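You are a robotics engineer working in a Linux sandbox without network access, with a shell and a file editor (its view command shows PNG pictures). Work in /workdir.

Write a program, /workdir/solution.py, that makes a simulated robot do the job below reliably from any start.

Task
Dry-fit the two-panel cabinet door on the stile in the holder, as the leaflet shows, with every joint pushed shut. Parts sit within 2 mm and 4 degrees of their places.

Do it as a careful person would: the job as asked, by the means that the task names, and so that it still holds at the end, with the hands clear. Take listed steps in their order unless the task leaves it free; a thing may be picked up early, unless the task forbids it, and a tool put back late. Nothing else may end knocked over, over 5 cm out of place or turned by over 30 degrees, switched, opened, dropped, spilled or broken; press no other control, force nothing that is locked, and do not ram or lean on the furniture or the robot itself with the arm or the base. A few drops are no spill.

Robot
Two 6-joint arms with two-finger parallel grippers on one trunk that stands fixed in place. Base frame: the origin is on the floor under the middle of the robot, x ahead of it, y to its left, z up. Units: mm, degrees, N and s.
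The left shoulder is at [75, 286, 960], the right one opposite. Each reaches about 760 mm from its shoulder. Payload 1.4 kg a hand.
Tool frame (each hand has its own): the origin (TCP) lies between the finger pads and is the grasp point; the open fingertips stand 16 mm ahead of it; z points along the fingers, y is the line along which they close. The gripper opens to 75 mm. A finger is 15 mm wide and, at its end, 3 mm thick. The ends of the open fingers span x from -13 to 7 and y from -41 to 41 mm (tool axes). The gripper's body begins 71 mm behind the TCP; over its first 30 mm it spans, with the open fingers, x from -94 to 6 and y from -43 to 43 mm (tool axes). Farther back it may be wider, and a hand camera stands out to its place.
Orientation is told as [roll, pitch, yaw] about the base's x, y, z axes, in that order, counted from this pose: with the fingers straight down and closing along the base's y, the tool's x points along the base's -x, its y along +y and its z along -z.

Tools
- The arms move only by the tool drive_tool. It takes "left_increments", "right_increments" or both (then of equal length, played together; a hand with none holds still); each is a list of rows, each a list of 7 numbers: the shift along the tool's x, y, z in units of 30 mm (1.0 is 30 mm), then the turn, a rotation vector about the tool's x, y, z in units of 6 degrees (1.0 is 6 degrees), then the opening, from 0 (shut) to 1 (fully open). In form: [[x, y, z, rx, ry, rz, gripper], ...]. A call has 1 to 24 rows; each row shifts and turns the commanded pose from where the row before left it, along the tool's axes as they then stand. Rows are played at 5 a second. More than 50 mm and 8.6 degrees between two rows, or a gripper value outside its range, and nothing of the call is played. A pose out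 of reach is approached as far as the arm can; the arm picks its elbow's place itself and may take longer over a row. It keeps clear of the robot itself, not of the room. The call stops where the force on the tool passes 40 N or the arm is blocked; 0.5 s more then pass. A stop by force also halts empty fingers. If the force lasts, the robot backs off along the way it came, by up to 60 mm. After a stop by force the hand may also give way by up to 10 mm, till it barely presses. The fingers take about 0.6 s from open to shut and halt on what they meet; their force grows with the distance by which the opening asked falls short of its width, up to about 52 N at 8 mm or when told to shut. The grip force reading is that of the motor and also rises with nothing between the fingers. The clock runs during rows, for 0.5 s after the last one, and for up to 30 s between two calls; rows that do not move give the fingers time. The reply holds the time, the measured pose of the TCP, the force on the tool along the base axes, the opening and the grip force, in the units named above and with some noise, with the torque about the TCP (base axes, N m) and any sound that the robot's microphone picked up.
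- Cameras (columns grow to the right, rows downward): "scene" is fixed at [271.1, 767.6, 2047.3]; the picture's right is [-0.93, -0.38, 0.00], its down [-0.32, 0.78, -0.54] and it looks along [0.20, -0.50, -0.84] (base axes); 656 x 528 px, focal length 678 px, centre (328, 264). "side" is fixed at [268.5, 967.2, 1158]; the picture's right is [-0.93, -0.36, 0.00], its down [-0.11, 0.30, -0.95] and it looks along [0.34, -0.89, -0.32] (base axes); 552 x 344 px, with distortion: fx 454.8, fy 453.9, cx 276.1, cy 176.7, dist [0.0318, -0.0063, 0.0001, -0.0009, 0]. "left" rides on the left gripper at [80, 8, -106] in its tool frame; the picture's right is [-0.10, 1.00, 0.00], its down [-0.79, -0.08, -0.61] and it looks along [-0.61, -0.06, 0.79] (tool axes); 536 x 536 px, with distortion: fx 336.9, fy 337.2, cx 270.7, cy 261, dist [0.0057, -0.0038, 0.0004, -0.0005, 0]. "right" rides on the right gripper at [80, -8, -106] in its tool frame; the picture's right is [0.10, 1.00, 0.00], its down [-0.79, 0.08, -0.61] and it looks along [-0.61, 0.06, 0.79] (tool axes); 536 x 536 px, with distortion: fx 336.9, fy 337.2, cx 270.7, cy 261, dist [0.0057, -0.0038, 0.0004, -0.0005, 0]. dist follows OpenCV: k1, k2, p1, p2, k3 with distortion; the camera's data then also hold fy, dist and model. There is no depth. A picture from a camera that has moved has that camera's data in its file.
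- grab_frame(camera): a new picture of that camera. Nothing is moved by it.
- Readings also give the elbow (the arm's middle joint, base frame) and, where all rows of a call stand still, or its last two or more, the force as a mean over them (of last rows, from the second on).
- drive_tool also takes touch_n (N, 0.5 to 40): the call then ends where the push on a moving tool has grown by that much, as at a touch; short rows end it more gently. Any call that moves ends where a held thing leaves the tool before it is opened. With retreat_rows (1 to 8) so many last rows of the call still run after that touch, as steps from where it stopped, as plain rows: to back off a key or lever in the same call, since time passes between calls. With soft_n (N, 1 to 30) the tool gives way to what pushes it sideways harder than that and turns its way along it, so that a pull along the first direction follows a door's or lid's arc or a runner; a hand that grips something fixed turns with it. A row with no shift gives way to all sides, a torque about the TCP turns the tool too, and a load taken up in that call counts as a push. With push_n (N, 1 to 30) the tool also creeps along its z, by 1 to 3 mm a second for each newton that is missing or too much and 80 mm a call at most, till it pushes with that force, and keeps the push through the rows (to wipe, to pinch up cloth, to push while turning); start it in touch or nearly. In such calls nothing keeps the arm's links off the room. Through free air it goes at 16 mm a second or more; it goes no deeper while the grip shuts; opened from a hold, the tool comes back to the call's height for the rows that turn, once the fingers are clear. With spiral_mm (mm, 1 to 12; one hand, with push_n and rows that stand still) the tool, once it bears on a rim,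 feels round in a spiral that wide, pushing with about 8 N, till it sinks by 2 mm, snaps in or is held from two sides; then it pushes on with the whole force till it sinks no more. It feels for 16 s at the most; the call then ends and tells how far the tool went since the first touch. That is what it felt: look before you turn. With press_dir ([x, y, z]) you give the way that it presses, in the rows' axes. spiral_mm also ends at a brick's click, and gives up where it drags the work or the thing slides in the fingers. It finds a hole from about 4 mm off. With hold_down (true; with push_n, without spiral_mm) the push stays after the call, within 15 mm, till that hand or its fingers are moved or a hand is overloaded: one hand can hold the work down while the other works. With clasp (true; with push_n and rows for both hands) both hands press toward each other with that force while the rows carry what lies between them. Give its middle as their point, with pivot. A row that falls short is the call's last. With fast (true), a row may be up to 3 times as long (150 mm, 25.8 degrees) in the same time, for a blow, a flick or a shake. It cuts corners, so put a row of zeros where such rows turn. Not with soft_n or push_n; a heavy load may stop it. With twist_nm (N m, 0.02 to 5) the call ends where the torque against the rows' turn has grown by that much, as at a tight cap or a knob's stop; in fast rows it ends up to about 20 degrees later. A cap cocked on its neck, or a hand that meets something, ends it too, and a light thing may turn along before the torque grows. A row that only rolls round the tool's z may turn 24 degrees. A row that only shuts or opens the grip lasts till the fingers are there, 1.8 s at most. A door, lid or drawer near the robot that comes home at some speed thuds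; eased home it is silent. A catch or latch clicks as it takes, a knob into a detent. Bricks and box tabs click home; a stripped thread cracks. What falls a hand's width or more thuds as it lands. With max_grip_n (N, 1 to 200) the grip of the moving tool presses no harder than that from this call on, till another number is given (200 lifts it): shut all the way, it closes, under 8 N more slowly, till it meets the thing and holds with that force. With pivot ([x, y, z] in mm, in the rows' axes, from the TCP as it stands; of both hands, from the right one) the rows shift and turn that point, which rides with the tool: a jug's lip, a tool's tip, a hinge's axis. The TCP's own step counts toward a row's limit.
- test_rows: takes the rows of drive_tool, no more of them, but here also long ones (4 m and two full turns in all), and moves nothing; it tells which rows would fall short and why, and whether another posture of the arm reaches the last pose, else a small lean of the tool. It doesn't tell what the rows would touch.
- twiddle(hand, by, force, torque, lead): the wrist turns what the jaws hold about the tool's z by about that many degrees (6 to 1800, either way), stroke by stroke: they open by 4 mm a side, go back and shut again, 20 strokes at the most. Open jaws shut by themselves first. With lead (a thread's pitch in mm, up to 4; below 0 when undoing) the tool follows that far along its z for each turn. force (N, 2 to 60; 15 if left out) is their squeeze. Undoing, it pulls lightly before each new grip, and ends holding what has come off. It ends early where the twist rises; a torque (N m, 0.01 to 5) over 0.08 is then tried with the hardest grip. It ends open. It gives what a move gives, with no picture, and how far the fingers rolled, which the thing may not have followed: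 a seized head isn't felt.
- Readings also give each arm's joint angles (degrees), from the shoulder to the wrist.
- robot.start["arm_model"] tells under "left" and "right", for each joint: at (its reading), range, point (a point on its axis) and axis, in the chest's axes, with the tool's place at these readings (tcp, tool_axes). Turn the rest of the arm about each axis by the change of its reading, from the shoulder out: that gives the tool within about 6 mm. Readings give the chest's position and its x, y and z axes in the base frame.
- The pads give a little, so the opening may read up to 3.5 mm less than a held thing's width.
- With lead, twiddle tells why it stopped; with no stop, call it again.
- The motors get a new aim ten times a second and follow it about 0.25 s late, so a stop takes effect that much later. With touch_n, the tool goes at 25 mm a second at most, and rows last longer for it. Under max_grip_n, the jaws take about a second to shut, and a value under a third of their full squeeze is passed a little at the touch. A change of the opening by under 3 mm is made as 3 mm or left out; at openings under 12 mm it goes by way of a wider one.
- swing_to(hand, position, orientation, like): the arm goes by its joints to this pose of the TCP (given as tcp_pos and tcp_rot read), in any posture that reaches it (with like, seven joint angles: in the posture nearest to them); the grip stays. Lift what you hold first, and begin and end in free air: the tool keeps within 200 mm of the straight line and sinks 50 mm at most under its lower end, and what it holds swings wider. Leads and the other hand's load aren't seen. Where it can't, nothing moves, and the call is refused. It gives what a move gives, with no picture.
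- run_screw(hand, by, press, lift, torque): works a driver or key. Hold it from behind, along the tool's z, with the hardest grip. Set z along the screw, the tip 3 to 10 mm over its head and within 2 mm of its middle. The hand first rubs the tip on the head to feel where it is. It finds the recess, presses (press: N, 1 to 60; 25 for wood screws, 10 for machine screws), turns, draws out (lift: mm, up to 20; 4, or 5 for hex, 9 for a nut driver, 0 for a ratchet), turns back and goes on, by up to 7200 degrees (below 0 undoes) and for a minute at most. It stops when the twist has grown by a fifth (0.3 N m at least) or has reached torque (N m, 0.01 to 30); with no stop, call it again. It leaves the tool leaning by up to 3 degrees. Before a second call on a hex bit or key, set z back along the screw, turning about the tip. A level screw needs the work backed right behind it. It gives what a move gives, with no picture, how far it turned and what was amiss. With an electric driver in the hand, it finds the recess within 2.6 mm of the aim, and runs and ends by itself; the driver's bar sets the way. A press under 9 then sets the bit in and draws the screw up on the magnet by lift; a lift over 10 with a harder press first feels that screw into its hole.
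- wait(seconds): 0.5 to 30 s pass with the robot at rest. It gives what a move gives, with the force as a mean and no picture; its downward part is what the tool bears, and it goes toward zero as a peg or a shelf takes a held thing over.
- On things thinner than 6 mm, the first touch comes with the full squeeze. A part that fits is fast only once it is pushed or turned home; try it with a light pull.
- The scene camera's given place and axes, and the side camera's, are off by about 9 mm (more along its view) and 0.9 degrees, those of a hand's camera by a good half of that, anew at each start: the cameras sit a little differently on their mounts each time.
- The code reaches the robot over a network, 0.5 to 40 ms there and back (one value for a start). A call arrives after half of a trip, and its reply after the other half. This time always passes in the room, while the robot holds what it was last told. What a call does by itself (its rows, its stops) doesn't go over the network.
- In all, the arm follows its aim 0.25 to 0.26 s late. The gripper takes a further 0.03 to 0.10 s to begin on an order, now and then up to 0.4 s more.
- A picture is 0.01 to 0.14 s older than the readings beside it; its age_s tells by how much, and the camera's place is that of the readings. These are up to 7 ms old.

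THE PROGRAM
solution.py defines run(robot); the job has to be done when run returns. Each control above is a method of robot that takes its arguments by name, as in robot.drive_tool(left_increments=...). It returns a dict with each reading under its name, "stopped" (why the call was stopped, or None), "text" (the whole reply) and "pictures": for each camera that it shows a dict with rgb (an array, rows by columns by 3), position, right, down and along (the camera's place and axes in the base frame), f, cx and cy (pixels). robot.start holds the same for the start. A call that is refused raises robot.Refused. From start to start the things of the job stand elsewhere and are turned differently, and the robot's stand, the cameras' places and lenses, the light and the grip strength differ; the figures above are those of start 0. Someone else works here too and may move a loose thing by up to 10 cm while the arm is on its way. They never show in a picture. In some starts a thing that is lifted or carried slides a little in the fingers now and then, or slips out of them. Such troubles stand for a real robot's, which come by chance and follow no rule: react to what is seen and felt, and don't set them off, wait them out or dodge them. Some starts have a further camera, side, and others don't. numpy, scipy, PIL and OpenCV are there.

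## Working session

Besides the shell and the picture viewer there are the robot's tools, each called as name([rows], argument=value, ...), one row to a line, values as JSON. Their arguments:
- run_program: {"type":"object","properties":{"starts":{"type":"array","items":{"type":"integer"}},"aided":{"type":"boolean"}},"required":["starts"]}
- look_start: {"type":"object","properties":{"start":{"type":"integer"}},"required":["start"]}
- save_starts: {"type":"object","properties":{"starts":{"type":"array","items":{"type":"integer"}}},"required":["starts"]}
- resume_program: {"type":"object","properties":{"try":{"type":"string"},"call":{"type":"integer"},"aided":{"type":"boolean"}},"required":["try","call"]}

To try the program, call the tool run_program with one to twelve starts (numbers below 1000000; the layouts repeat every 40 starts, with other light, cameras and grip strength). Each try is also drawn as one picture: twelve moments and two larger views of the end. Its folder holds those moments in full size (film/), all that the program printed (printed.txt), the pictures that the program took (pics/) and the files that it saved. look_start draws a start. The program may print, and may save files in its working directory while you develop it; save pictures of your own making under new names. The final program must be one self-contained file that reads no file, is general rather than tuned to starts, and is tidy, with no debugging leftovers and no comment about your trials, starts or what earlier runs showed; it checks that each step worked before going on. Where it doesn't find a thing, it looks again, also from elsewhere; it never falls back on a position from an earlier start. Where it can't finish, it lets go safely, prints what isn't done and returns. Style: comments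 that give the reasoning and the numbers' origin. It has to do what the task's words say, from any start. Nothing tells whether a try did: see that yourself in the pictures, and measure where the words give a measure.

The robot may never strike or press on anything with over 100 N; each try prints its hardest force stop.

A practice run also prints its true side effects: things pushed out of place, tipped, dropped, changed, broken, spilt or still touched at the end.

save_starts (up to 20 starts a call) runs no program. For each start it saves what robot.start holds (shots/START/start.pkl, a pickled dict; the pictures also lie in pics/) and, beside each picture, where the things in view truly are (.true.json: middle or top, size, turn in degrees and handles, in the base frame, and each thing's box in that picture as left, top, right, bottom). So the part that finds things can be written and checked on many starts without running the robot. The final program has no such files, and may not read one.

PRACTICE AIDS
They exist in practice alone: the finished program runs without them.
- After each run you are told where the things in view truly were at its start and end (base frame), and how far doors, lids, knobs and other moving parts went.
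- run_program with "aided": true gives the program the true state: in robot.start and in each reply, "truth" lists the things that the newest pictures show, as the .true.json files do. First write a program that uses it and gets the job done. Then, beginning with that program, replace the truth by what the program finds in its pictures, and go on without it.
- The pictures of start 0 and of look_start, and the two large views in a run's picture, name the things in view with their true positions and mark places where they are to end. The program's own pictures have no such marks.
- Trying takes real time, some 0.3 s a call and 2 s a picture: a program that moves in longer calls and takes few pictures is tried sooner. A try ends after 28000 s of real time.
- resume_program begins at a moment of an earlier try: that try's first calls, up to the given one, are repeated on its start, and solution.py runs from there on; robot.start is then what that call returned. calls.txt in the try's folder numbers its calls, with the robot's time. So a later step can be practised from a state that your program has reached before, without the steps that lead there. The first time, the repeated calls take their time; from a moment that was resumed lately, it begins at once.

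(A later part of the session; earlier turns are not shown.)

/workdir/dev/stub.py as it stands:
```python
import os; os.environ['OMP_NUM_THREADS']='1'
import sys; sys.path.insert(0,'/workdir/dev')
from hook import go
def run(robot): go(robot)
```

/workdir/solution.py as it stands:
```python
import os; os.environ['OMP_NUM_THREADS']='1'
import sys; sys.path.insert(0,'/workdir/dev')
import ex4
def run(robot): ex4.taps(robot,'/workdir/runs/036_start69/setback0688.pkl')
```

```bash
cd /workdir; W=330 ./trc 50 | awk -F'[][]' '$2>=768 && $2<=783'; awk -F'[ ,]+' '$2>=760 && $2<=782' runs/036_start50/lag.txt | cut -c1-260; sed -n '770,780p' runs/036_start50/calls.txt
```

```text
[770] look L164 ['left', 'right'] True sup 0.81/624 | panel 0.93/195 [0.1 -0. 1. -0. -0.1 0.] | stile 0.74/365 [-0.6 0.1 0.3 -0.2 -0. -0.] | rail 0.80/213 [-0.3 -0. 0. -0.4 0. -0.2] | rail 0.56/76 [-0.2 -0. 0. 0.4 0. -0.] | rail 0.00/0 [0. 0. 0. 0. 0. 0.] | rail 0.73/289 [0. 0. 0. 0. 0. 0.] cam 0.8/0.2 1.4s
[770] entered [-3.9 6.3 142.4 -4. 11.1 140.9] [8.3 3.9 0.5] [-0.2 0.4]
[771] PRINT setback: the panel does not go in
[771] SETBACK the panel does not go in
[775] ===== left panel
[777] drive_tool ['stopped in row 3 (right hand): the force on the tool passed its limit at 40 N (the readings are from after the stop); the commanded pose is now the measured one']
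[777] PRINT setback: the left arm was stopped: stopped in row 3 (right hand): the force on the tool passed its limit at 40 N (the readings are from after the stop); the commanded pose is now the measured one
[777] SETBACK the left arm was stopped: stopped in row 3 (right hand): the force on the tool passed its limit at 40 N (the readings are from after the stop); the commanded pose is now the measured one
[779] ===== left panel
[782] check grip [88.3] [-1.2 -0.1 3.1 0.2 0. -0.1]
[782] look L165 ['left', 'right'] True sup 0.83/408 | panel 0.83/208 [2.1 -0.4 0.1 -0.1 -0.4 0.1] cam 2.7/0.4 0.2s
[782] plan 2.1 right [58.9 -0.4 61.3 -127. 0.1 127.3] 0.0 (10, 133)
["right", 761, "move", [25.536, 54.849, 50.708, -23.402, 22.759, -6.321], [0.045, 0.077, -0.291, -0.211, 0.129, 0.128], [25.693, 54.699, 51.133, -24.231, 22.966, -6.397], [25.483, 55.564, 48.91, -22.602, 22.608, -6.351], [0.0, -0.28, -0.186, -0.618, 0.028, -0.
["right", 762, "nudge", [25.536, 54.849, 50.708, -23.402, 22.759, -6.321], [0.083, -0.295, 1.262, -0.489, 0.385, -0.184], [25.736, 54.217, 52.421, -24.794, 23.085, -6.392], [25.565, 55.27, 50.172, -23.091, 22.994, -6.535], [0.0, -0.28, -0.186, -0.618, 0.028, -
["right", 763, "nudge", [25.536, 54.849, 50.708, -23.402, 22.759, -6.321], [-0.07, -0.469, 0.825, -0.231, 0.032, -0.024], [25.71, 53.875, 52.875, -25.078, 22.896, -6.206], [25.495, 54.801, 50.997, -23.322, 23.026, -6.559], [0.0, -0.28, -0.186, -0.618, 0.028, -
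["right", 764, "nudge", [25.536, 54.849, 50.708, -23.402, 22.759, -6.321], [0.072, -0.089, 0.186, -0.029, -0.321, 0.144], [25.743, 53.889, 52.692, -25.173, 22.683, -6.008], [25.567, 54.711, 51.183, -23.351, 22.705, -6.414], [0.0, -0.28, -0.186, -0.618, 0.028, 
["right", 765, "nudge", [25.536, 54.849, 50.708, -23.402, 22.759, -6.321], [0.002, 0.018, -0.488, 0.327, 0.099, 0.039], [25.719, 53.971, 52.364, -25.258, 22.729, -5.913], [25.569, 54.729, 50.695, -23.024, 22.804, -6.375], [0.0, -0.28, -0.186, -0.618, 0.028, -0
["left", 775, "move", [-85.0, -0.0, 88.0, 80.0, 90.0, 0.0], [-109.973, 5.079, -50.546, 101.596, -27.611, -67.688], [-85.427, 0.46, 88.018, 80.075, 89.967, 0.028], [-85.191, 1.205, 87.032, 80.263, 89.982, -0.089], [0.0, 0.0, 0.0, 0.0, 0.0, 0.0]]
["left", 780, "move", [30.56, -21.79, 114.206, 27.303, 117.31, 22.072], [112.352, -22.467, 26.008, -51.027, 26.753, 21.381], [30.476, -22.113, 114.419, 27.03, 117.584, 22.401], [30.595, -21.394, 113.764, 27.811, 117.747, 22.693], [0.0, 0.0, 0.0, 0.0, 0.0, 0.0]
770 1162.0 s grab_frame
771 1163.9 s drive_tool
772 1164.8 s drive_tool
773 1165.8 s drive_tool
774 1171.1 s drive_tool
775 1172.1 s drive_tool
776 1174.0 s drive_tool
777 1175.2 s drive_tool
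778 1176.2 s drive_tool
779 1177.2 s drive_tool
780 1182.2 s drive_tool
```

```bash
cd /workdir && cp dev/stub.py solution.py && wc -l src/* && cat src/0_header.txt src/a_geometry.py src/b_shapes.py
```

```text
     8 src/0_header.txt
    99 src/a_geometry.py
   181 src/b_shapes.py
   248 src/c_vision.py
   151 src/d_hand.py
   285 src/e_arm.py
   203 src/f_parts.py
   381 src/g_cell.py
   203 src/h_plan.py
   302 src/i_skills.py
   370 src/j_fitting.py
   399 src/k_finding.py
   139 src/l_job.py
  2969 total
"""Dry-fits a two-panel cabinet door on the stile in the holder, in the leaflet's six steps.

The parts are found by laying the edges of their known shapes onto the pictures. The same fit
tells where the hands truly are, since their readings are off by millimetres and degrees. Each
part is taken, passed to the other hand if need be, lined up under both hand cameras, pushed home
and measured. After a setback the bench is surveyed again and the step goes on from what is seen.
"""

import contextlib
import copy
import functools
import itertools
import warnings

import cv2
import numpy as np
from scipy.optimize import least_squares
from scipy.sparse.csgraph import dijkstra
from scipy.spatial import ConvexHull
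from scipy.spatial.transform import Rotation

# ---------------------------------------------------------------------------
# Poses: 4 x 4 matrices, millimetres and degrees
# ---------------------------------------------------------------------------

DEG = np.pi / 180
EYE = np.eye(3)
X, Y, Z = EYE
inv = np.linalg.inv
DOWN = np.diag([-1.0, 1.0, -1.0])       # the tool's axes at roll = pitch = yaw = 0


def turn(axis, angle):
    """Rotation by an angle, or by an array of angles, about base axis 0, 1 or 2."""
    angle = np.asarray(angle, float) * DEG
    i, j = (axis + 1) % 3, (axis + 2) % 3
    R = np.zeros(angle.shape + (3, 3))
    R[..., axis, axis] = 1
    R[..., i, i] = R[..., j, j] = np.cos(angle)
    R[..., j, i] = np.sin(angle)
    R[..., i, j] = -np.sin(angle)
    return R


def rx(angle):
    return turn(0, angle)


def ry(angle):
    return turn(1, angle)


def rz(angle):
    return turn(2, angle)


def pose(R=EYE, p=(0, 0, 0)):
    R, p = np.asarray(R, float), np.asarray(p, float)
    T = np.zeros(np.broadcast_shapes(R.shape[:-2], p.shape[:-1]) + (4, 4))
    T[..., :3, :3], T[..., :3, 3], T[..., 3, 3] = R, p, 1
    return T


def shift(x=0.0, y=0.0, z=0.0):
    return pose(EYE, np.stack(np.broadcast_arrays(x, y, z), -1))


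def apply(T, points):
    """Points (n x 3, or a single one) carried by a pose or by a stack of poses."""
    points = np.asarray(points, float)
    if points.ndim == 1:
        return T[..., :3, :3] @ points + T[..., :3, 3]
    return points @ np.swapaxes(T[..., :3, :3], -1, -2) + T[..., None, :3, 3]


def exp6(v):
    """The pose for a shift v[:3] and a rotation vector v[3:]."""
    v = np.asarray(v, float)
    R = Rotation.from_rotvec(v[..., 3:].reshape(-1, 3), degrees=True).as_matrix()
    return pose(R.reshape(v.shape[:-1] + (3, 3)), v[..., :3])


def log6(T):
    turned = Rotation.from_matrix(T[..., :3, :3].reshape(-1, 3, 3)).as_rotvec(degrees=True)
    return np.concatenate([T[..., :3, 3], turned.reshape(T.shape[:-2] + (3,))], -1)


def about(point, R):
    """The motion that turns the room by R about a point."""
    return pose(R, point - R @ point)


def norm(v):
    return np.linalg.norm(v, axis=-1)


def unit(v):
    return v / np.maximum(norm(v), 1e-9)[..., None]


def angle_between(a, b):
    return np.arccos(np.clip((unit(a) * unit(b)).sum(-1), -1, 1)) / DEG


def grid(*axes):
    """Every combination of the given values, one array for each axis."""
    return [a.ravel().astype(float) for a in np.meshgrid(*axes, indexing="ij")]


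# ---------------------------------------------------------------------------
# Shapes: convex pieces (what hides and what collides) and edges (what is seen)
# ---------------------------------------------------------------------------

TABLE = 740.0                           # height of the bench top
PLATE = 12.0                            # thickness of the holder's plate
MORTISES = (-157.5, 0.0, 157.5)         # along a stile, from its middle
BAYS = (-81.5, 81.5)                    # middles of the two panels along a stile


def corners(lo, hi):
    return np.array(list(itertools.product(*zip(lo, hi))), float)


def bounds(points):
    lo, hi = points.min(0), points.max(0)
    return (hi + lo) / 2, (hi - lo) / 2


class Shape:
    """Edges are kept as sample points, each with its tangent and the normals of its two faces."""

    def __init__(self, spacing=4.0, colour="wood"):
        self.spacing, self.colour = spacing, colour
        self.hulls, self.planes, self.rows = [], [], []

    def solid(self, points):
        hull = ConvexHull(points)
        self.hulls.append(np.asarray(points, float)[hull.vertices])
        self.planes.append(np.unique(hull.equations.round(4), axis=0))
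        return self

    def edge(self, a, b, n1, n2, into=(0, 0, 0)):
        """`into` points from the rim of a mortise or groove into that darker hollow."""
        a, b = np.array(a, float), np.array(b, float)
        count = max(round(norm(b - a) / self.spacing), 1)
        for t in (np.arange(count) + 0.5) / count:
            self.rows.append([a + t * (b - a), (b - a) / count, n1, n2, into])

    def box(self, lo, hi):
        ends = np.array([lo, hi], float)
        for k, u, v in itertools.product(range(3), (0, 1), (0, 1)):
            i, j = (k + 1) % 3, (k + 2) % 3
            a = ends[0].copy()
            a[i], a[j] = ends[u, i], ends[v, j]
            b = a.copy()
            b[k] = ends[1, k]
            self.edge(a, b, EYE[i] * (2 * u - 1), EYE[j] * (2 * v - 1))
        return self.solid(corners(lo, hi))

    def hollow(self, x0, x1, half_width, z):
        """The rim of a mortise or groove in the face at height z."""
        normal = Z * np.sign(z)
        for side in (-1, 1):
            y = side * half_width
            self.edge((x0, y, z), (x1, y, z), normal, normal, -side * Y)
        for x, into in ((x0, X), (x1, -X)):
            self.edge((x, -half_width, z), (x, half_width, z), normal, normal, into)

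    def done(self):
        rows = np.array(self.rows, float).reshape(-1, 5, 3)
        self.point, self.step, self.n1, self.n2, self.into = np.swapaxes(rows, 0, 1)
        self.vertices = np.vstack(self.hulls)
        self.middle, self.half = bounds(self.vertices)
        self.boxes = [bounds(hull) for hull in self.hulls]
        return self


def stile_shape():
    """x along the stile, y through its thickness, the mortises in the +z face."""
    shape = Shape().box((-180, -10, -22.5), (180, 10, 22.5))
    for x in MORTISES:
        shape.hollow(x - 10.4, x + 10.4, 4.25, 22.5)
    for x in BAYS:
        shape.hollow(x - 61.5, x + 61.5, 3.45, 22.5)
    return shape.done()


def rail_shape(width, grooves):
    """x across the rail, y through its thickness, z along it; a single groove is on +x."""
    shape, half = Shape(3.0), width / 2
    shape.solid(corners((-half, -10, -65), (half, 10, 65)))
    for sx, sy in itertools.product((-1, 1), (-1, 1)):
        shape.edge((sx * half, sy * 10, -65), (sx * half, sy * 10, 65), sx * X, sy * Y)
        lip, floor = (3.45 * sy, sx * (half - 8.6)) if sx in grooves else (0, None)
        if lip:
            shape.edge((sx * half, lip, -65), (sx * half, lip, 65), sx * X, sx * X, -sy * Y)
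        for sz in (-1, 1):
            z, end = 65 * sz, sz * Z
            shape.edge((0, sy * 10, z), (sx * half, sy * 10, z), sy * Y, end)
            shape.edge((sx * half, lip, z), (sx * half, sy * 10, z), sx * X, end)
            if lip:
                shape.edge((floor, lip, z), (sx * half, lip, z), end, end)
                shape.edge((floor, 0, z), (floor, lip, z), end, end)
    for z in (-65, 65):
        shape.hollow(-10.4, 10.4, 4.25, z)
    return shape.done()


def holder_shape():
    """The origin is where the middle of the seated stile is; the plate's top is 22.5 below."""
    shape, floor = Shape(5.0), -22.5
    shape.box((-197.5, -45, floor - PLATE), (197.5, 45, floor))
    for s in (-1, 1):
        x0, x1 = sorted((80.4 * s, 140 * s))
        shape.box((x0, 10.4, floor), (x1, 33.7, floor + 30))
        shape.box((x0, -33.7, floor), (x1, -10.4, floor + 30))
        x0, x1 = sorted((181.2 * s, 195.4 * s))
        shape.box((x0, -30, floor), (x1, 30, floor + 15.8))
    return shape.done()


def lofted_shape(rings, spacing, colour):
    """A convex solid from a stack of polygons, each with the same number of corners."""
    ends = [np.tile(unit(a.mean(0) - b.mean(0)), (len(a), 1)) for a, b in (rings[:2], rings[:1:-1])]
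    faces = [unit(np.cross(np.roll(a, -1, 0) - a, b - a)) for a, b in zip(rings, rings[1:])]
    faces = [ends[0], *faces, ends[1]]
    shape = Shape(spacing, colour).solid(np.vstack(rings))
    for k, ring in enumerate(rings):
        for i in range(len(ring)):
            shape.edge(ring[i], ring[(i + 1) % len(ring)], faces[k][i], faces[k + 1][i])
            if k + 1 < len(rings):
                shape.edge(ring[i], rings[k + 1][i], faces[k + 1][i - 1], faces[k + 1][i])
    return shape.done()


def tenon_shape():
    """20 x 8 x 39 mm, of eight-sided section, tapering by 1.3 mm toward both ends."""
    def ring(w, t, bevel, z):
        half = [(w, t - bevel), (w - bevel, t), (bevel - w, t), (-w, t - bevel)]
        return np.array([(s * x, s * y, z) for s in (1, -1) for x, y in half])

    return lofted_shape([ring(8.7, 2.8, 1.6, -19.5), ring(10, 4, 2.3, -16.8), ring(10, 4, 2.3, 16.8),
                         ring(8.7, 2.8, 1.6, 19.5)], 2.0, "beech")


def panel_shape():
    """121 x 6 x 144 mm; over the last 4 mm all round, both faces slope to a 3 mm edge."""
    ring = np.array([(1, 0, -1), (-1, 0, -1), (-1, 0, 1), (1, 0, 1)])
    return lofted_shape([ring * (60.5 - inset, 0, 72 - inset) + y * Y
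                         for y, inset in ((-3, 4), (-1.5, 0), (1.5, 0), (3, 4))], 4.0, "orange")


def leaflet_shape():
    """An A3 card that leans back by 30 degrees on a prop; the origin is on the bench."""
    shape = Shape(10.0, "white")
    rim = np.array([(-210, -96, 0), (210, -96, 0), (210, 52, 259), (-210, 52, 259)])
    face = unit(np.cross(rim[1] - rim[0], rim[2] - rim[1]))
    for a, b in zip(rim, np.roll(rim, -1, 0)):
        out = 0.01 * unit(np.cross(b - a, face))
        shape.edge(a, b, out + face, out - face)
    shape.solid(np.vstack([rim, rim - face])).done()
    shape.middle, shape.half = bounds(corners((-210, -96, 0), (210, 97, 265)))
    shape.boxes = [bounds(corners((-210, 0.57 * z - 96, 0), (210, 97 - z / 7, z + 22)))
                   for z in range(0, 250, 22)]
    return shape


def block_shape(size, colour=None):
    half = np.array(size) / 2
    return Shape(colour=colour).box(-half, half).done()


STILE = stile_shape()
NARROW_RAIL = rail_shape(45, (1,))
WIDE_RAIL = rail_shape(56, (-1, 1))
HOLDER = holder_shape()
PANEL = panel_shape()
BLOCK = block_shape((116, 140, 18), "brown")
STAND = block_shape((150, 100, 26), "brown")
LEAFLET = leaflet_shape()
TENON = tenon_shape()


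class Body:
    def __init__(self, name, shape, T, carrier=None):
        self.name, self.shape, self.T = name, shape, T
        self.examined = False           # whether a hand's camera has seen it where it is now
        self.carrier = carrier          # the block or stand that it stands in
```

```bash
cd /workdir && cat src/c_vision.py src/d_hand.py
```

```text
# ---------------------------------------------------------------------------
# Vision: the edges of known shapes are laid onto the edges in the pictures
# ---------------------------------------------------------------------------

class View:
    """One picture, with the best present estimate T of its camera's pose."""

    def __init__(self, picture):
        self.rgb = picture["rgb"]
        self.f = np.array([picture["f"], picture.get("fy", picture["f"])])
        self.centre = np.array([picture["cx"], picture["cy"]]) - 0.5
        self.dist = np.array(picture.get("dist", np.zeros(5)), float)
        u, _, v = np.linalg.svd(np.array([picture[k] for k in ("right", "down", "along")]).T)
        self.T = pose(u @ v, picture["position"])
        self.screens = []               # parts of the robot that may stand in the way
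        # Brightness and two colour differences: shaded wood is no brighter than the bench,
        # but warmer.
        r, g, b = cv2.split(cv2.GaussianBlur(self.rgb.astype(np.float32), (0, 0), 0.7))
        self.channels = cv2.merge([(r + g + b) / 3, r - b, (r + b) / 2 - g])
        self.slopes = [cv2.Sobel(self.channels, -1, *d, scale=1 / 8) for d in ((1, 0), (0, 1))]
        # In the shade all contrasts shrink with the brightness.
        self.gain = 180 / (30 + np.minimum(cv2.blur(self.channels[..., 0], (7, 7)), 170))

    def project(self, points):
        Q = (points - self.T[:3, 3]) @ self.T[:3, :3]
        depth = np.maximum(Q[..., 2], 1.0)
        x, y = Q[..., 0] / depth, Q[..., 1] / depth
        r = np.minimum(x * x + y * y, 2)
        k1, k2, p1, p2, _ = self.dist
        k = 1 + k1 * r + k2 * r * r
        return np.stack([x * k + 2 * p1 * x * y + p2 * (r + 2 * x * x),
                         y * k + 2 * p2 * x * y + p1 * (r + 2 * y * y)], -1) * self.f + self.centre

    def shows(self, points, border=3):
        uv = self.project(points)
        size = np.array(self.rgb.shape[1::-1])
        ahead = (points - self.T[:3, 3]) @ self.T[:3, 2] > 25
        return ahead & ((uv > border) & (uv < size - 1 - border)).all(-1)


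def first_hit(eye, points, bodies, grow=-0.15):
    """Where each ray from the eye first meets a body; 1 is the place of the ray's point."""
    first = np.full(len(points), np.inf)
    for body in bodies:
        back = inv(body.T)
        origin = apply(back, eye)
        rays = apply(back, points) - origin
        for planes in body.shape.planes:
            height = planes[:, :3] @ origin + planes[:, 3] - grow
            rate = rays @ planes[:, :3].T
            t = -height / np.where(np.abs(rate) < 1e-9, 1e-9, rate)
            enter = np.where(rate <= -1e-9, t, -np.inf).max(1)
            leave = np.where(rate > -1e-9, t, np.inf).min(1)
            first = np.where((enter < leave) & (enter > 0), np.minimum(first, enter), first)
    return first


class Edges:
    """The edge samples of one body that one view should show."""

    def __init__(self, view, body, scene):
        self.view, self.body = view, body
        shape, T, eye = body.shape, body.T, view.T[:3, 3]
        sight = unit(apply(inv(T), eye) - shape.point)
        facing1, facing2 = (sight * shape.n1).sum(1), (sight * shape.n2).sum(1)
        rim = shape.into.any(1)
        P = apply(T, shape.point)
        keep = (np.maximum(facing1, facing2) > np.where(rim, 0.2, 0.02)) & view.shows(P)
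        # An edge within the outline goes if it is blunt, or if a face beside it is seen edge on.
        blunt = ((shape.n1 * shape.n2).sum(1) > 0.39) & (norm(shape.n1 - shape.n2) > 0.1)
        least = np.minimum(facing1, facing2)
        keep &= (least <= 0) | ((least > 0.04) & ~blunt)
        index = np.flatnonzero(keep)
        solids = scene if body in scene else scene + [body]
        index = index[(first_hit(eye, P[index], solids) > 1)
                      & (first_hit(eye, P[index], view.screens, 0.8) > 1)]
        self.P, R = P[index], T[:3, :3]
        self.uv = view.project(self.P)
        along = view.project(self.P + shape.step[index] @ R.T) - self.uv
        self.normal = unit(along[:, ::-1] * [1, -1])
        self.rate = np.stack([((view.project(self.P + 0.1 * e) - self.uv) * self.normal).sum(1) * 10
                              for e in EYE], 1)
        # The normal is made to point off the wood: out of the outline, or into a hollow.
        outward = np.where(rim[index, None], shape.into[index], (shape.n1 + shape.n2)[index]) @ R.T
        flip = np.where((self.rate * outward).sum(1) < 0, -1, 1)[:, None]
        self.normal, self.rate = self.normal * flip, self.rate * flip
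        self.outline = outline = least[index] <= 0
        beside = self.P + unit(self.rate) * (2.5 / np.maximum(norm(self.rate), 0.1))[:, None]
        to_bench = (TABLE - eye[2]) / np.minimum(beside[:, 2] - eye[2], -1e-6)
        on_bench = (to_bench < 4) & np.isinf(first_hit(eye, beside, solids))
        self.darker_outside = rim[index] | (outline & on_bench & (shape.colour != "brown"))
        self.weight = np.minimum(norm(along) / 4, 1) * np.where(rim[index] | outline, 1.0, 0.6)

    def profiles(self, offsets):
        """Edge strength across each sample at the given offsets in pixels, and the gain there."""
        if not len(self.P):
            return np.zeros((2, 0, len(offsets)))
        where = (self.uv[:, None] + offsets[:, None] * self.normal[:, None]).astype(np.float32)
        gx, gy = [cv2.remap(g, where, None, cv2.INTER_LINEAR) for g in self.view.slopes]
        nx, ny = self.normal.T.astype(np.float32)[:, :, None, None]
        across = gx * nx + gy * ny
        strength = norm(across)
        wrong = norm(gy * nx - gx * ny) > 0.5 * strength
        wrong |= self.darker_outside[:, None] & (across[..., 0] + across[..., 1] > 0)
        faint = 1.8 if self.body.shape.colour == "brown" else 1       # dark wood on a dark bench
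        return np.array([np.where(wrong, 0.1 * strength, strength),
                         faint * cv2.remap(self.view.gain, where, None, cv2.INTER_NEAREST)])


class Freedom:
    """Views and bodies that may be off together: by spread @ x in a frame, with x ~ N(0, 1)."""

    def __init__(self, members, frame, spread, vital=True):
        spread = np.array(spread, float)
        self.members, self.frame = members, frame.copy()
        self.vital = vital              # a look is of no use unless it bears these members out
        self.spread = np.diag(spread)[:, spread > 0] if spread.ndim == 1 else spread
        self.x = np.zeros(self.spread.shape[1])

    def motion(self):
        return self.frame @ exp6(self.spread @ self.x) @ inv(self.frame)

    def jacobian(self, edges):
        sign = (edges.body in self.members) - (edges.view in self.members)
        R, origin = self.frame[:3, :3], self.frame[:3, 3]
        turning = np.cross(edges.P - origin, edges.rate) * DEG
        return sign * np.hstack([edges.rate @ R, turning @ R]) @ self.spread


def on_bench(body, mm, degrees):
    return Freedom([body], pose(EYE, body.T[:3, 3]), [mm, mm, 0, 0, 0, degrees])


def in_space(member, mm, degrees):
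    return Freedom([member], member.T, [mm] * 3 + [degrees] * 3)


class Fit:
    """Moves the members of the freedoms to where the edges of `bodies` match the views best."""

    STEP = 0.5                          # pixels between two samples of a profile
    CLUSTER = 0.2                       # neighbouring samples err together, so each counts less

    def __init__(self, views, bodies, scene, freedoms, reach=12):
        self.views, self.bodies, self.scene, self.freedoms = views, bodies, scene, freedoms
        self.origin = {m: m.T for f in freedoms for m in f.members}
        self.x = np.zeros(sum(len(f.x) for f in freedoms))
        self.rng = np.random.default_rng(0)
        while reach > 5:
            self.improve(reach, starts=40)
            reach = reach / 2.5
        self.improve(4)
        self.improve(2.5)

    def place(self, x):
        self.x, at = x, 0
        for member, T in self.origin.items():
            member.T = T
        for freedom in self.freedoms:
            freedom.x = x[at:at + len(freedom.x)]
            at += len(freedom.x)
            motion = freedom.motion()
            for member in freedom.members:
                member.T = motion @ member.T

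    def improve(self, reach, starts=1):
        """One linearised round: find the peaks across all edges, then the x that meets most."""
        self.edges = [Edges(v, b, self.scene) for v in self.views for b in self.bodies]
        offsets = np.arange(-int(reach) - 1, int(reach) + 1.01, self.STEP)
        profile, gain = np.concatenate([e.profiles(offsets) for e in self.edges], 1)
        weight = np.concatenate([e.weight for e in self.edges])
        size = len(self.x)
        self.matched, self.information, self.score = np.zeros(len(weight)), np.eye(size), 0.0
        if not len(weight):
            return
        J = np.vstack([np.hstack([f.jacobian(e) for f in self.freedoms] + [e.P[:, :0]])
                       for e in self.edges])
        peak_at, peak_trust = self.nearest_peaks(profile, gain, offsets)
        rows = np.arange(len(weight))

        def lookup(dx):
            moved = dx @ J.T
            column = np.clip((moved - offsets[0]) / self.STEP + 0.5, 0, len(offsets) - 1).astype(int)
            return peak_at[rows, column] - moved, peak_trust[rows, column] * weight

        def merit(dx, width):
            miss, trust = lookup(dx)
            prior = ((self.x + dx) ** 2).sum(1) / 2
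            return (trust / (1 + (miss / width) ** 2)).sum(1) - prior / 0.6

        dx, widths = np.zeros((1, size)), (1.2, 0.8, 0.6, 0.5)
        if starts > 1 and size:
            # Starting guesses follow the prior, cut down to what the profiles can tell.
            spread = np.eye(size) + J.T @ (J * weight[:, None]) / weight.sum() * 12 / reach ** 2
            dx = self.rng.normal(size=(1200, size)) @ np.linalg.cholesky(np.linalg.inv(spread)).T
            dx[0] = 0
            rank = merit(dx, 1 + reach / 12)
            rank[0] = np.inf
            dx = dx[np.argsort(-rank)[:starts]]
            widths = np.geomspace(1 + reach / 8, 0.7, 7)
        for width in widths:
            miss, trust = lookup(dx)
            w = trust / (1 + (miss / (1.5 * width)) ** 2) ** 2 * self.CLUSTER / width ** 2
            H = np.swapaxes(J * w[:, :, None], 1, 2) @ J + np.eye(size)
            dx = dx + np.linalg.solve(H, ((w * miss) @ J - self.x - dx)[..., None])[..., 0]
        merits = merit(dx, 0.9)
        best = int(np.argmax(merits))
        miss, trust = lookup(dx[best:best + 1])
        self.matched = (trust / (1 + (miss / 1.2) ** 4))[0]
        self.information, self.score = H[best], merits[best]
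        self.place(self.x + dx[best])

    def nearest_peaks(self, profile, gain, offsets):
        """For each offset the most attractive peak near it, and how far to trust that peak."""
        left, mid, right = profile[:, :-2], profile[:, 1:-1], profile[:, 2:]
        height = np.where((mid >= left) & (mid > right) & (mid > 2), mid * gain[:, 1:-1], 0)
        place = offsets[1:-1] + self.STEP / 2 * (left - right) / np.minimum(left - 2 * mid + right,
                                                                            -1e-6)
        # Wood grain gives slopes of up to about 5 levels a pixel, true edges mostly over 12.
        trust = np.minimum(height / 12, 1) ** 1.5 * np.sqrt(
            height / np.maximum(cv2.dilate(height, np.ones((1, 13))), 1e-6))
        order = np.argsort(-height, axis=1)[:, :min(2 + len(offsets) // 10, 10)]
        place, trust = (np.take_along_axis(a, order, 1)[:, None] for a in (place, trust))
        pick = (trust / (1.5 + np.abs(place - offsets[:, None]))).argmax(2)
        return (np.take_along_axis(place[:, 0], pick, 1), np.take_along_axis(trust[:, 0], pick, 1))

    def support(self, bodies=None, view=None):
        """The share of the expected edge length that was found, and that length in samples."""
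        found = expected = at = 0
        for e in self.edges:
            if (bodies is None or e.body in bodies) and view in (None, e.view):
                found += self.matched[at:at + len(e.weight)].sum()
                expected += e.weight.sum()
            at += len(e.weight)
        return found / max(expected, 1e-6), expected

    def evidence(self, bodies):
        """Edge found less edge missed, for telling rival poses of the bodies apart."""
        share, length = self.support(bodies)
        return (share - 0.4) * length

    def covariance(self, freedom):
        """Of the freedom's shift and turn, in its own frame."""
        at = sum(len(f.x) for f in self.freedoms[:self.freedoms.index(freedom)])
        part = slice(at, at + len(freedom.x))
        return freedom.spread @ np.linalg.inv(self.information)[part, part] @ freedom.spread.T


# ---------------------------------------------------------------------------
# The robot's own shape and kinematics; side is +1 for the left arm, -1 for the right
# ---------------------------------------------------------------------------

# Joint ranges and link lengths are those of robot.start["arm_model"], without its idle joint;
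# the elbow is not taken past straight, nor the wrist to where its axes line up.
LOW = np.array([-148, -88, 16, -88, 10, -118.0])
HIGH = np.array([173, 118, 175, 88, 170, 118.0])
LOWEST, HIGHEST = LOW - (0, 0, 0, 0, 7, 0), HIGH + (0, 0, 0, 0, 7, 0)        # for their aims
UPPER_ARM, FOREARM, ELBOW_CRANK, WRIST = 264.0, 245.0, 60.0, 74.2
TOOL = np.array([44.0, 0, 166])         # from where the last two axes cross to the TCP
OPEN = 75.0
PINCH = np.array([0, 0, 9.0])           # middle of the fingertips' bearing, in the tool's frame
FINGERTIP = np.array([5.0, 1.63, 16])   # the tip's corner nearest the camera, off the pad's face


def links(side, q):
    """The frames after each joint, and lastly the tool's, for angles q (... x 6)."""
    q = np.moveaxis(np.asarray(q, float), -1, 0)
    frames = [pose(rz(-side * q[0]), (60, 300 * side, 960))]
    for R, step in ((ry(q[1]), (20, 0, 0)), (ry(q[2]), (0, 0, UPPER_ARM)),
                    (ry(q[3]), (-ELBOW_CRANK, 0, FOREARM)),
                    (rx(side * (90 - q[4])), (0, 0, WRIST)),
                    (rz(-side * q[5]), (0, 0, 0)), (EYE, TOOL)):
        frames.append(frames[-1] @ pose(R, step))
    return frames


def forward(side, q):
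    return links(side, q)[-1]


def inverse(side, T):
    """The one set of angles for each pose, and how many mm the arm could stretch farther."""
    R = T[..., :3, :3]
    w = T[..., :3, 3] - R @ TOOL - (60, 300 * side, 960)
    heading = np.arctan2(w[..., 1], w[..., 0])
    M = rz(-heading / DEG) @ R
    pitch = (np.arctan2(M[..., 0, 2], M[..., 2, 2]) + 1) % (2 * np.pi) - 1
    out = norm(w[..., :2]) - 20 - WRIST * np.sin(pitch)
    up = w[..., 2] - WRIST * np.cos(pitch)
    fore, span = np.hypot(FOREARM, ELBOW_CRANK), np.hypot(out, up)
    # The elbow keeps a bend of 9 degrees: a straight arm can no longer be steered along itself.
    bend = np.arccos(np.clip((span ** 2 - UPPER_ARM ** 2 - fore ** 2) / (2 * UPPER_ARM * fore),
                             -1, np.cos(9 * DEG)))
    q2 = np.arctan2(out, up) - np.arctan2(fore * np.sin(bend), UPPER_ARM + fore * np.cos(bend))
    q3 = bend + np.arctan2(ELBOW_CRANK, FOREARM)
    q5 = np.pi / 2 + side * np.arcsin(np.clip(M[..., 1, 2], -1, 1))
    q6 = -side * np.arctan2(M[..., 1, 0], M[..., 1, 1])
    q = np.stack([-side * heading, q2, q3, pitch - q2 - q3, q5, q6], -1)
    return q / DEG, UPPER_ARM + fore - 2 - span


def torques(side, q, points, force):
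    """What each joint bears (N m) when the arm exerts a force at a point, or at each of several."""
    frames = links(side, q)
    ways = (-side * Z, Y, Y, Y, -side * X, -side * Z)
    axes = np.array([f[:3, :3] @ way for f, way in zip(frames, ways)])
    levers = points[..., None, :] - np.array([f[:3, 3] for f in frames[:6]])
    return (np.cross(axes, levers) * force[..., None, :]).sum(-1) / 1000


def camera_mount(side):
    """The hand camera's nominal pose in the tool's frame."""
    u, _, v = np.linalg.svd([[-0.10 * side, -0.79, -0.61], [1, -0.08 * side, -0.06 * side],
                             [0, -0.61, 0.79]])
    return pose(u @ v, (80, 8 * side, -106))


# A finger in slices: z, then from and to along x, then its two faces off the pad's plane.
FINGER = np.array([[16, -6, 5, 0, 3.2], [0, -12, 5.5, 0, 5.5], [-22, -30, 6, 0.5, 13],
                   [-42, -56, 6, 2, 21], [-60, -90, 6, 3, 23]])


@functools.lru_cache(maxsize=None)
def hand_shape(opening):
    """The gripper as it hides things from a camera: two fingers, their rack and the motors."""
    shape = Shape()
    for sign in (-1, 1):
        slices = [corners((x0, sign * (opening / 2 + y0), z), (x1, sign * (opening / 2 + y1), z))
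                  for z, x0, x1, y0, y1 in FINGER]
        for a, b in zip(slices, slices[1:]):
            shape.solid(np.vstack([a, b]))
    shape.solid(corners((-92, -44, -86), (5, 44, -62)))
    return shape.solid(corners((-78, -34, -270), (-10, 34, -86))).done()


def hand_balls():
    """The gripper as it collides: rows of x, y, z, radius and the way it moves as the jaws open.

    All but the fingers are a few mm too big, as they need more leeway than the fingertips.
    """
    balls = []
    for z in (14.4, 11, 7, 3, -2, -8, -15, -23, -32, -42, -52):
        x0, x1, y0, y1 = (np.interp(-z, -FINGER[:, 0], column) for column in FINGER.T[1:])
        r = (y1 - y0) / 2
        for x in np.linspace(x0 + r, x1 - r, 4 if z > -40 else 6):
            balls += [(x, sign * (y0 + r), z, r, sign) for sign in (-1, 1)]
    balls += [(x, y, -75, 17, 0) for x, y in zip(*grid(np.linspace(-80, -8, 5), (-32, -11, 11, 32)))]
    balls += [(-44, 0, z, 36, 0) for z in (-105, -135, -166)] + [(-82, 0, -95, 20, 0)]
    balls += [(x, 0, -125 + x / 10, 9, 0) for x in range(0, 80, 12)]        # the camera's rod
    return np.array(balls + [(86, 0, -114, 24, 0)])                          # the camera


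HAND_BALLS = hand_balls()
FINGER_BALLS = HAND_BALLS[:, 4] != 0
# The rest of the arm: the number of the link, then x, y, z and radius in its frame.
LINK_BALLS = np.array([(1, 0, 0, z, 48) for z in (90, 150, 210, 264)]
                      + [(2, -60, 0, z, 46) for z in (30, 85, 140, 195, 245)]
                      + [(3, -25, 0, 35, 45), (3, -62, 0, 74, 38)])
ARM_RADII = np.concatenate([HAND_BALLS[:, 3], LINK_BALLS[:, 4]])


def hand_centres(T, opening):
    spread = np.asarray(opening)[..., None, None] / 2 * np.outer(HAND_BALLS[:, 4], Y)
    return apply(T, HAND_BALLS[:, :3] + spread)


def box_gaps(centres, radii, T, half):
    """How far balls stay off a box."""
    over = np.abs((centres - T[:3, 3]) @ T[:3, :3]) - half
    return norm(np.maximum(over, 0)) + np.minimum(over.max(-1), 0) - radii


def ball_gap(a, a_radii, b, b_radii):
    """The least gap between two sets of balls, or between stacks of such sets."""
    squares = ((a * a).sum(-1)[..., :, None] + (b * b).sum(-1)[..., None, :]
               - 2 * a @ np.swapaxes(b, -1, -2))
    return (np.sqrt(np.maximum(squares, 0)) - a_radii[:, None] - b_radii).min((-1, -2))


def body_gap(centres, radii, bodies, bench=True):
    """The least gap between each set of balls in a stack and the bodies, up to 60 mm."""
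    gap = np.minimum((centres[..., 2] - TABLE - radii).min(-1) if bench else 60, 60)
    gap = gap + np.zeros(centres.shape[:-2])
    flat, radii = centres.reshape(-1, *centres.shape[-2:]), np.asarray(radii, float)
    for body in bodies if len(flat) else ():
        near = box_gaps(flat, radii, body.T @ shift(*body.shape.middle), body.shape.half)
        sets, balls = np.nonzero(near < gap.reshape(-1, 1))
        for middle, half in body.shape.boxes:
            found = box_gaps(flat[sets, balls], radii[balls], body.T @ shift(*middle), half)
            least = gap.flatten()
            np.minimum.at(least, sets, found)
            gap = least.reshape(gap.shape)
    return gap


def overlaps(points, bodies):
    return body_gap(points, np.zeros(len(points)), bodies, bench=False) < 0
```

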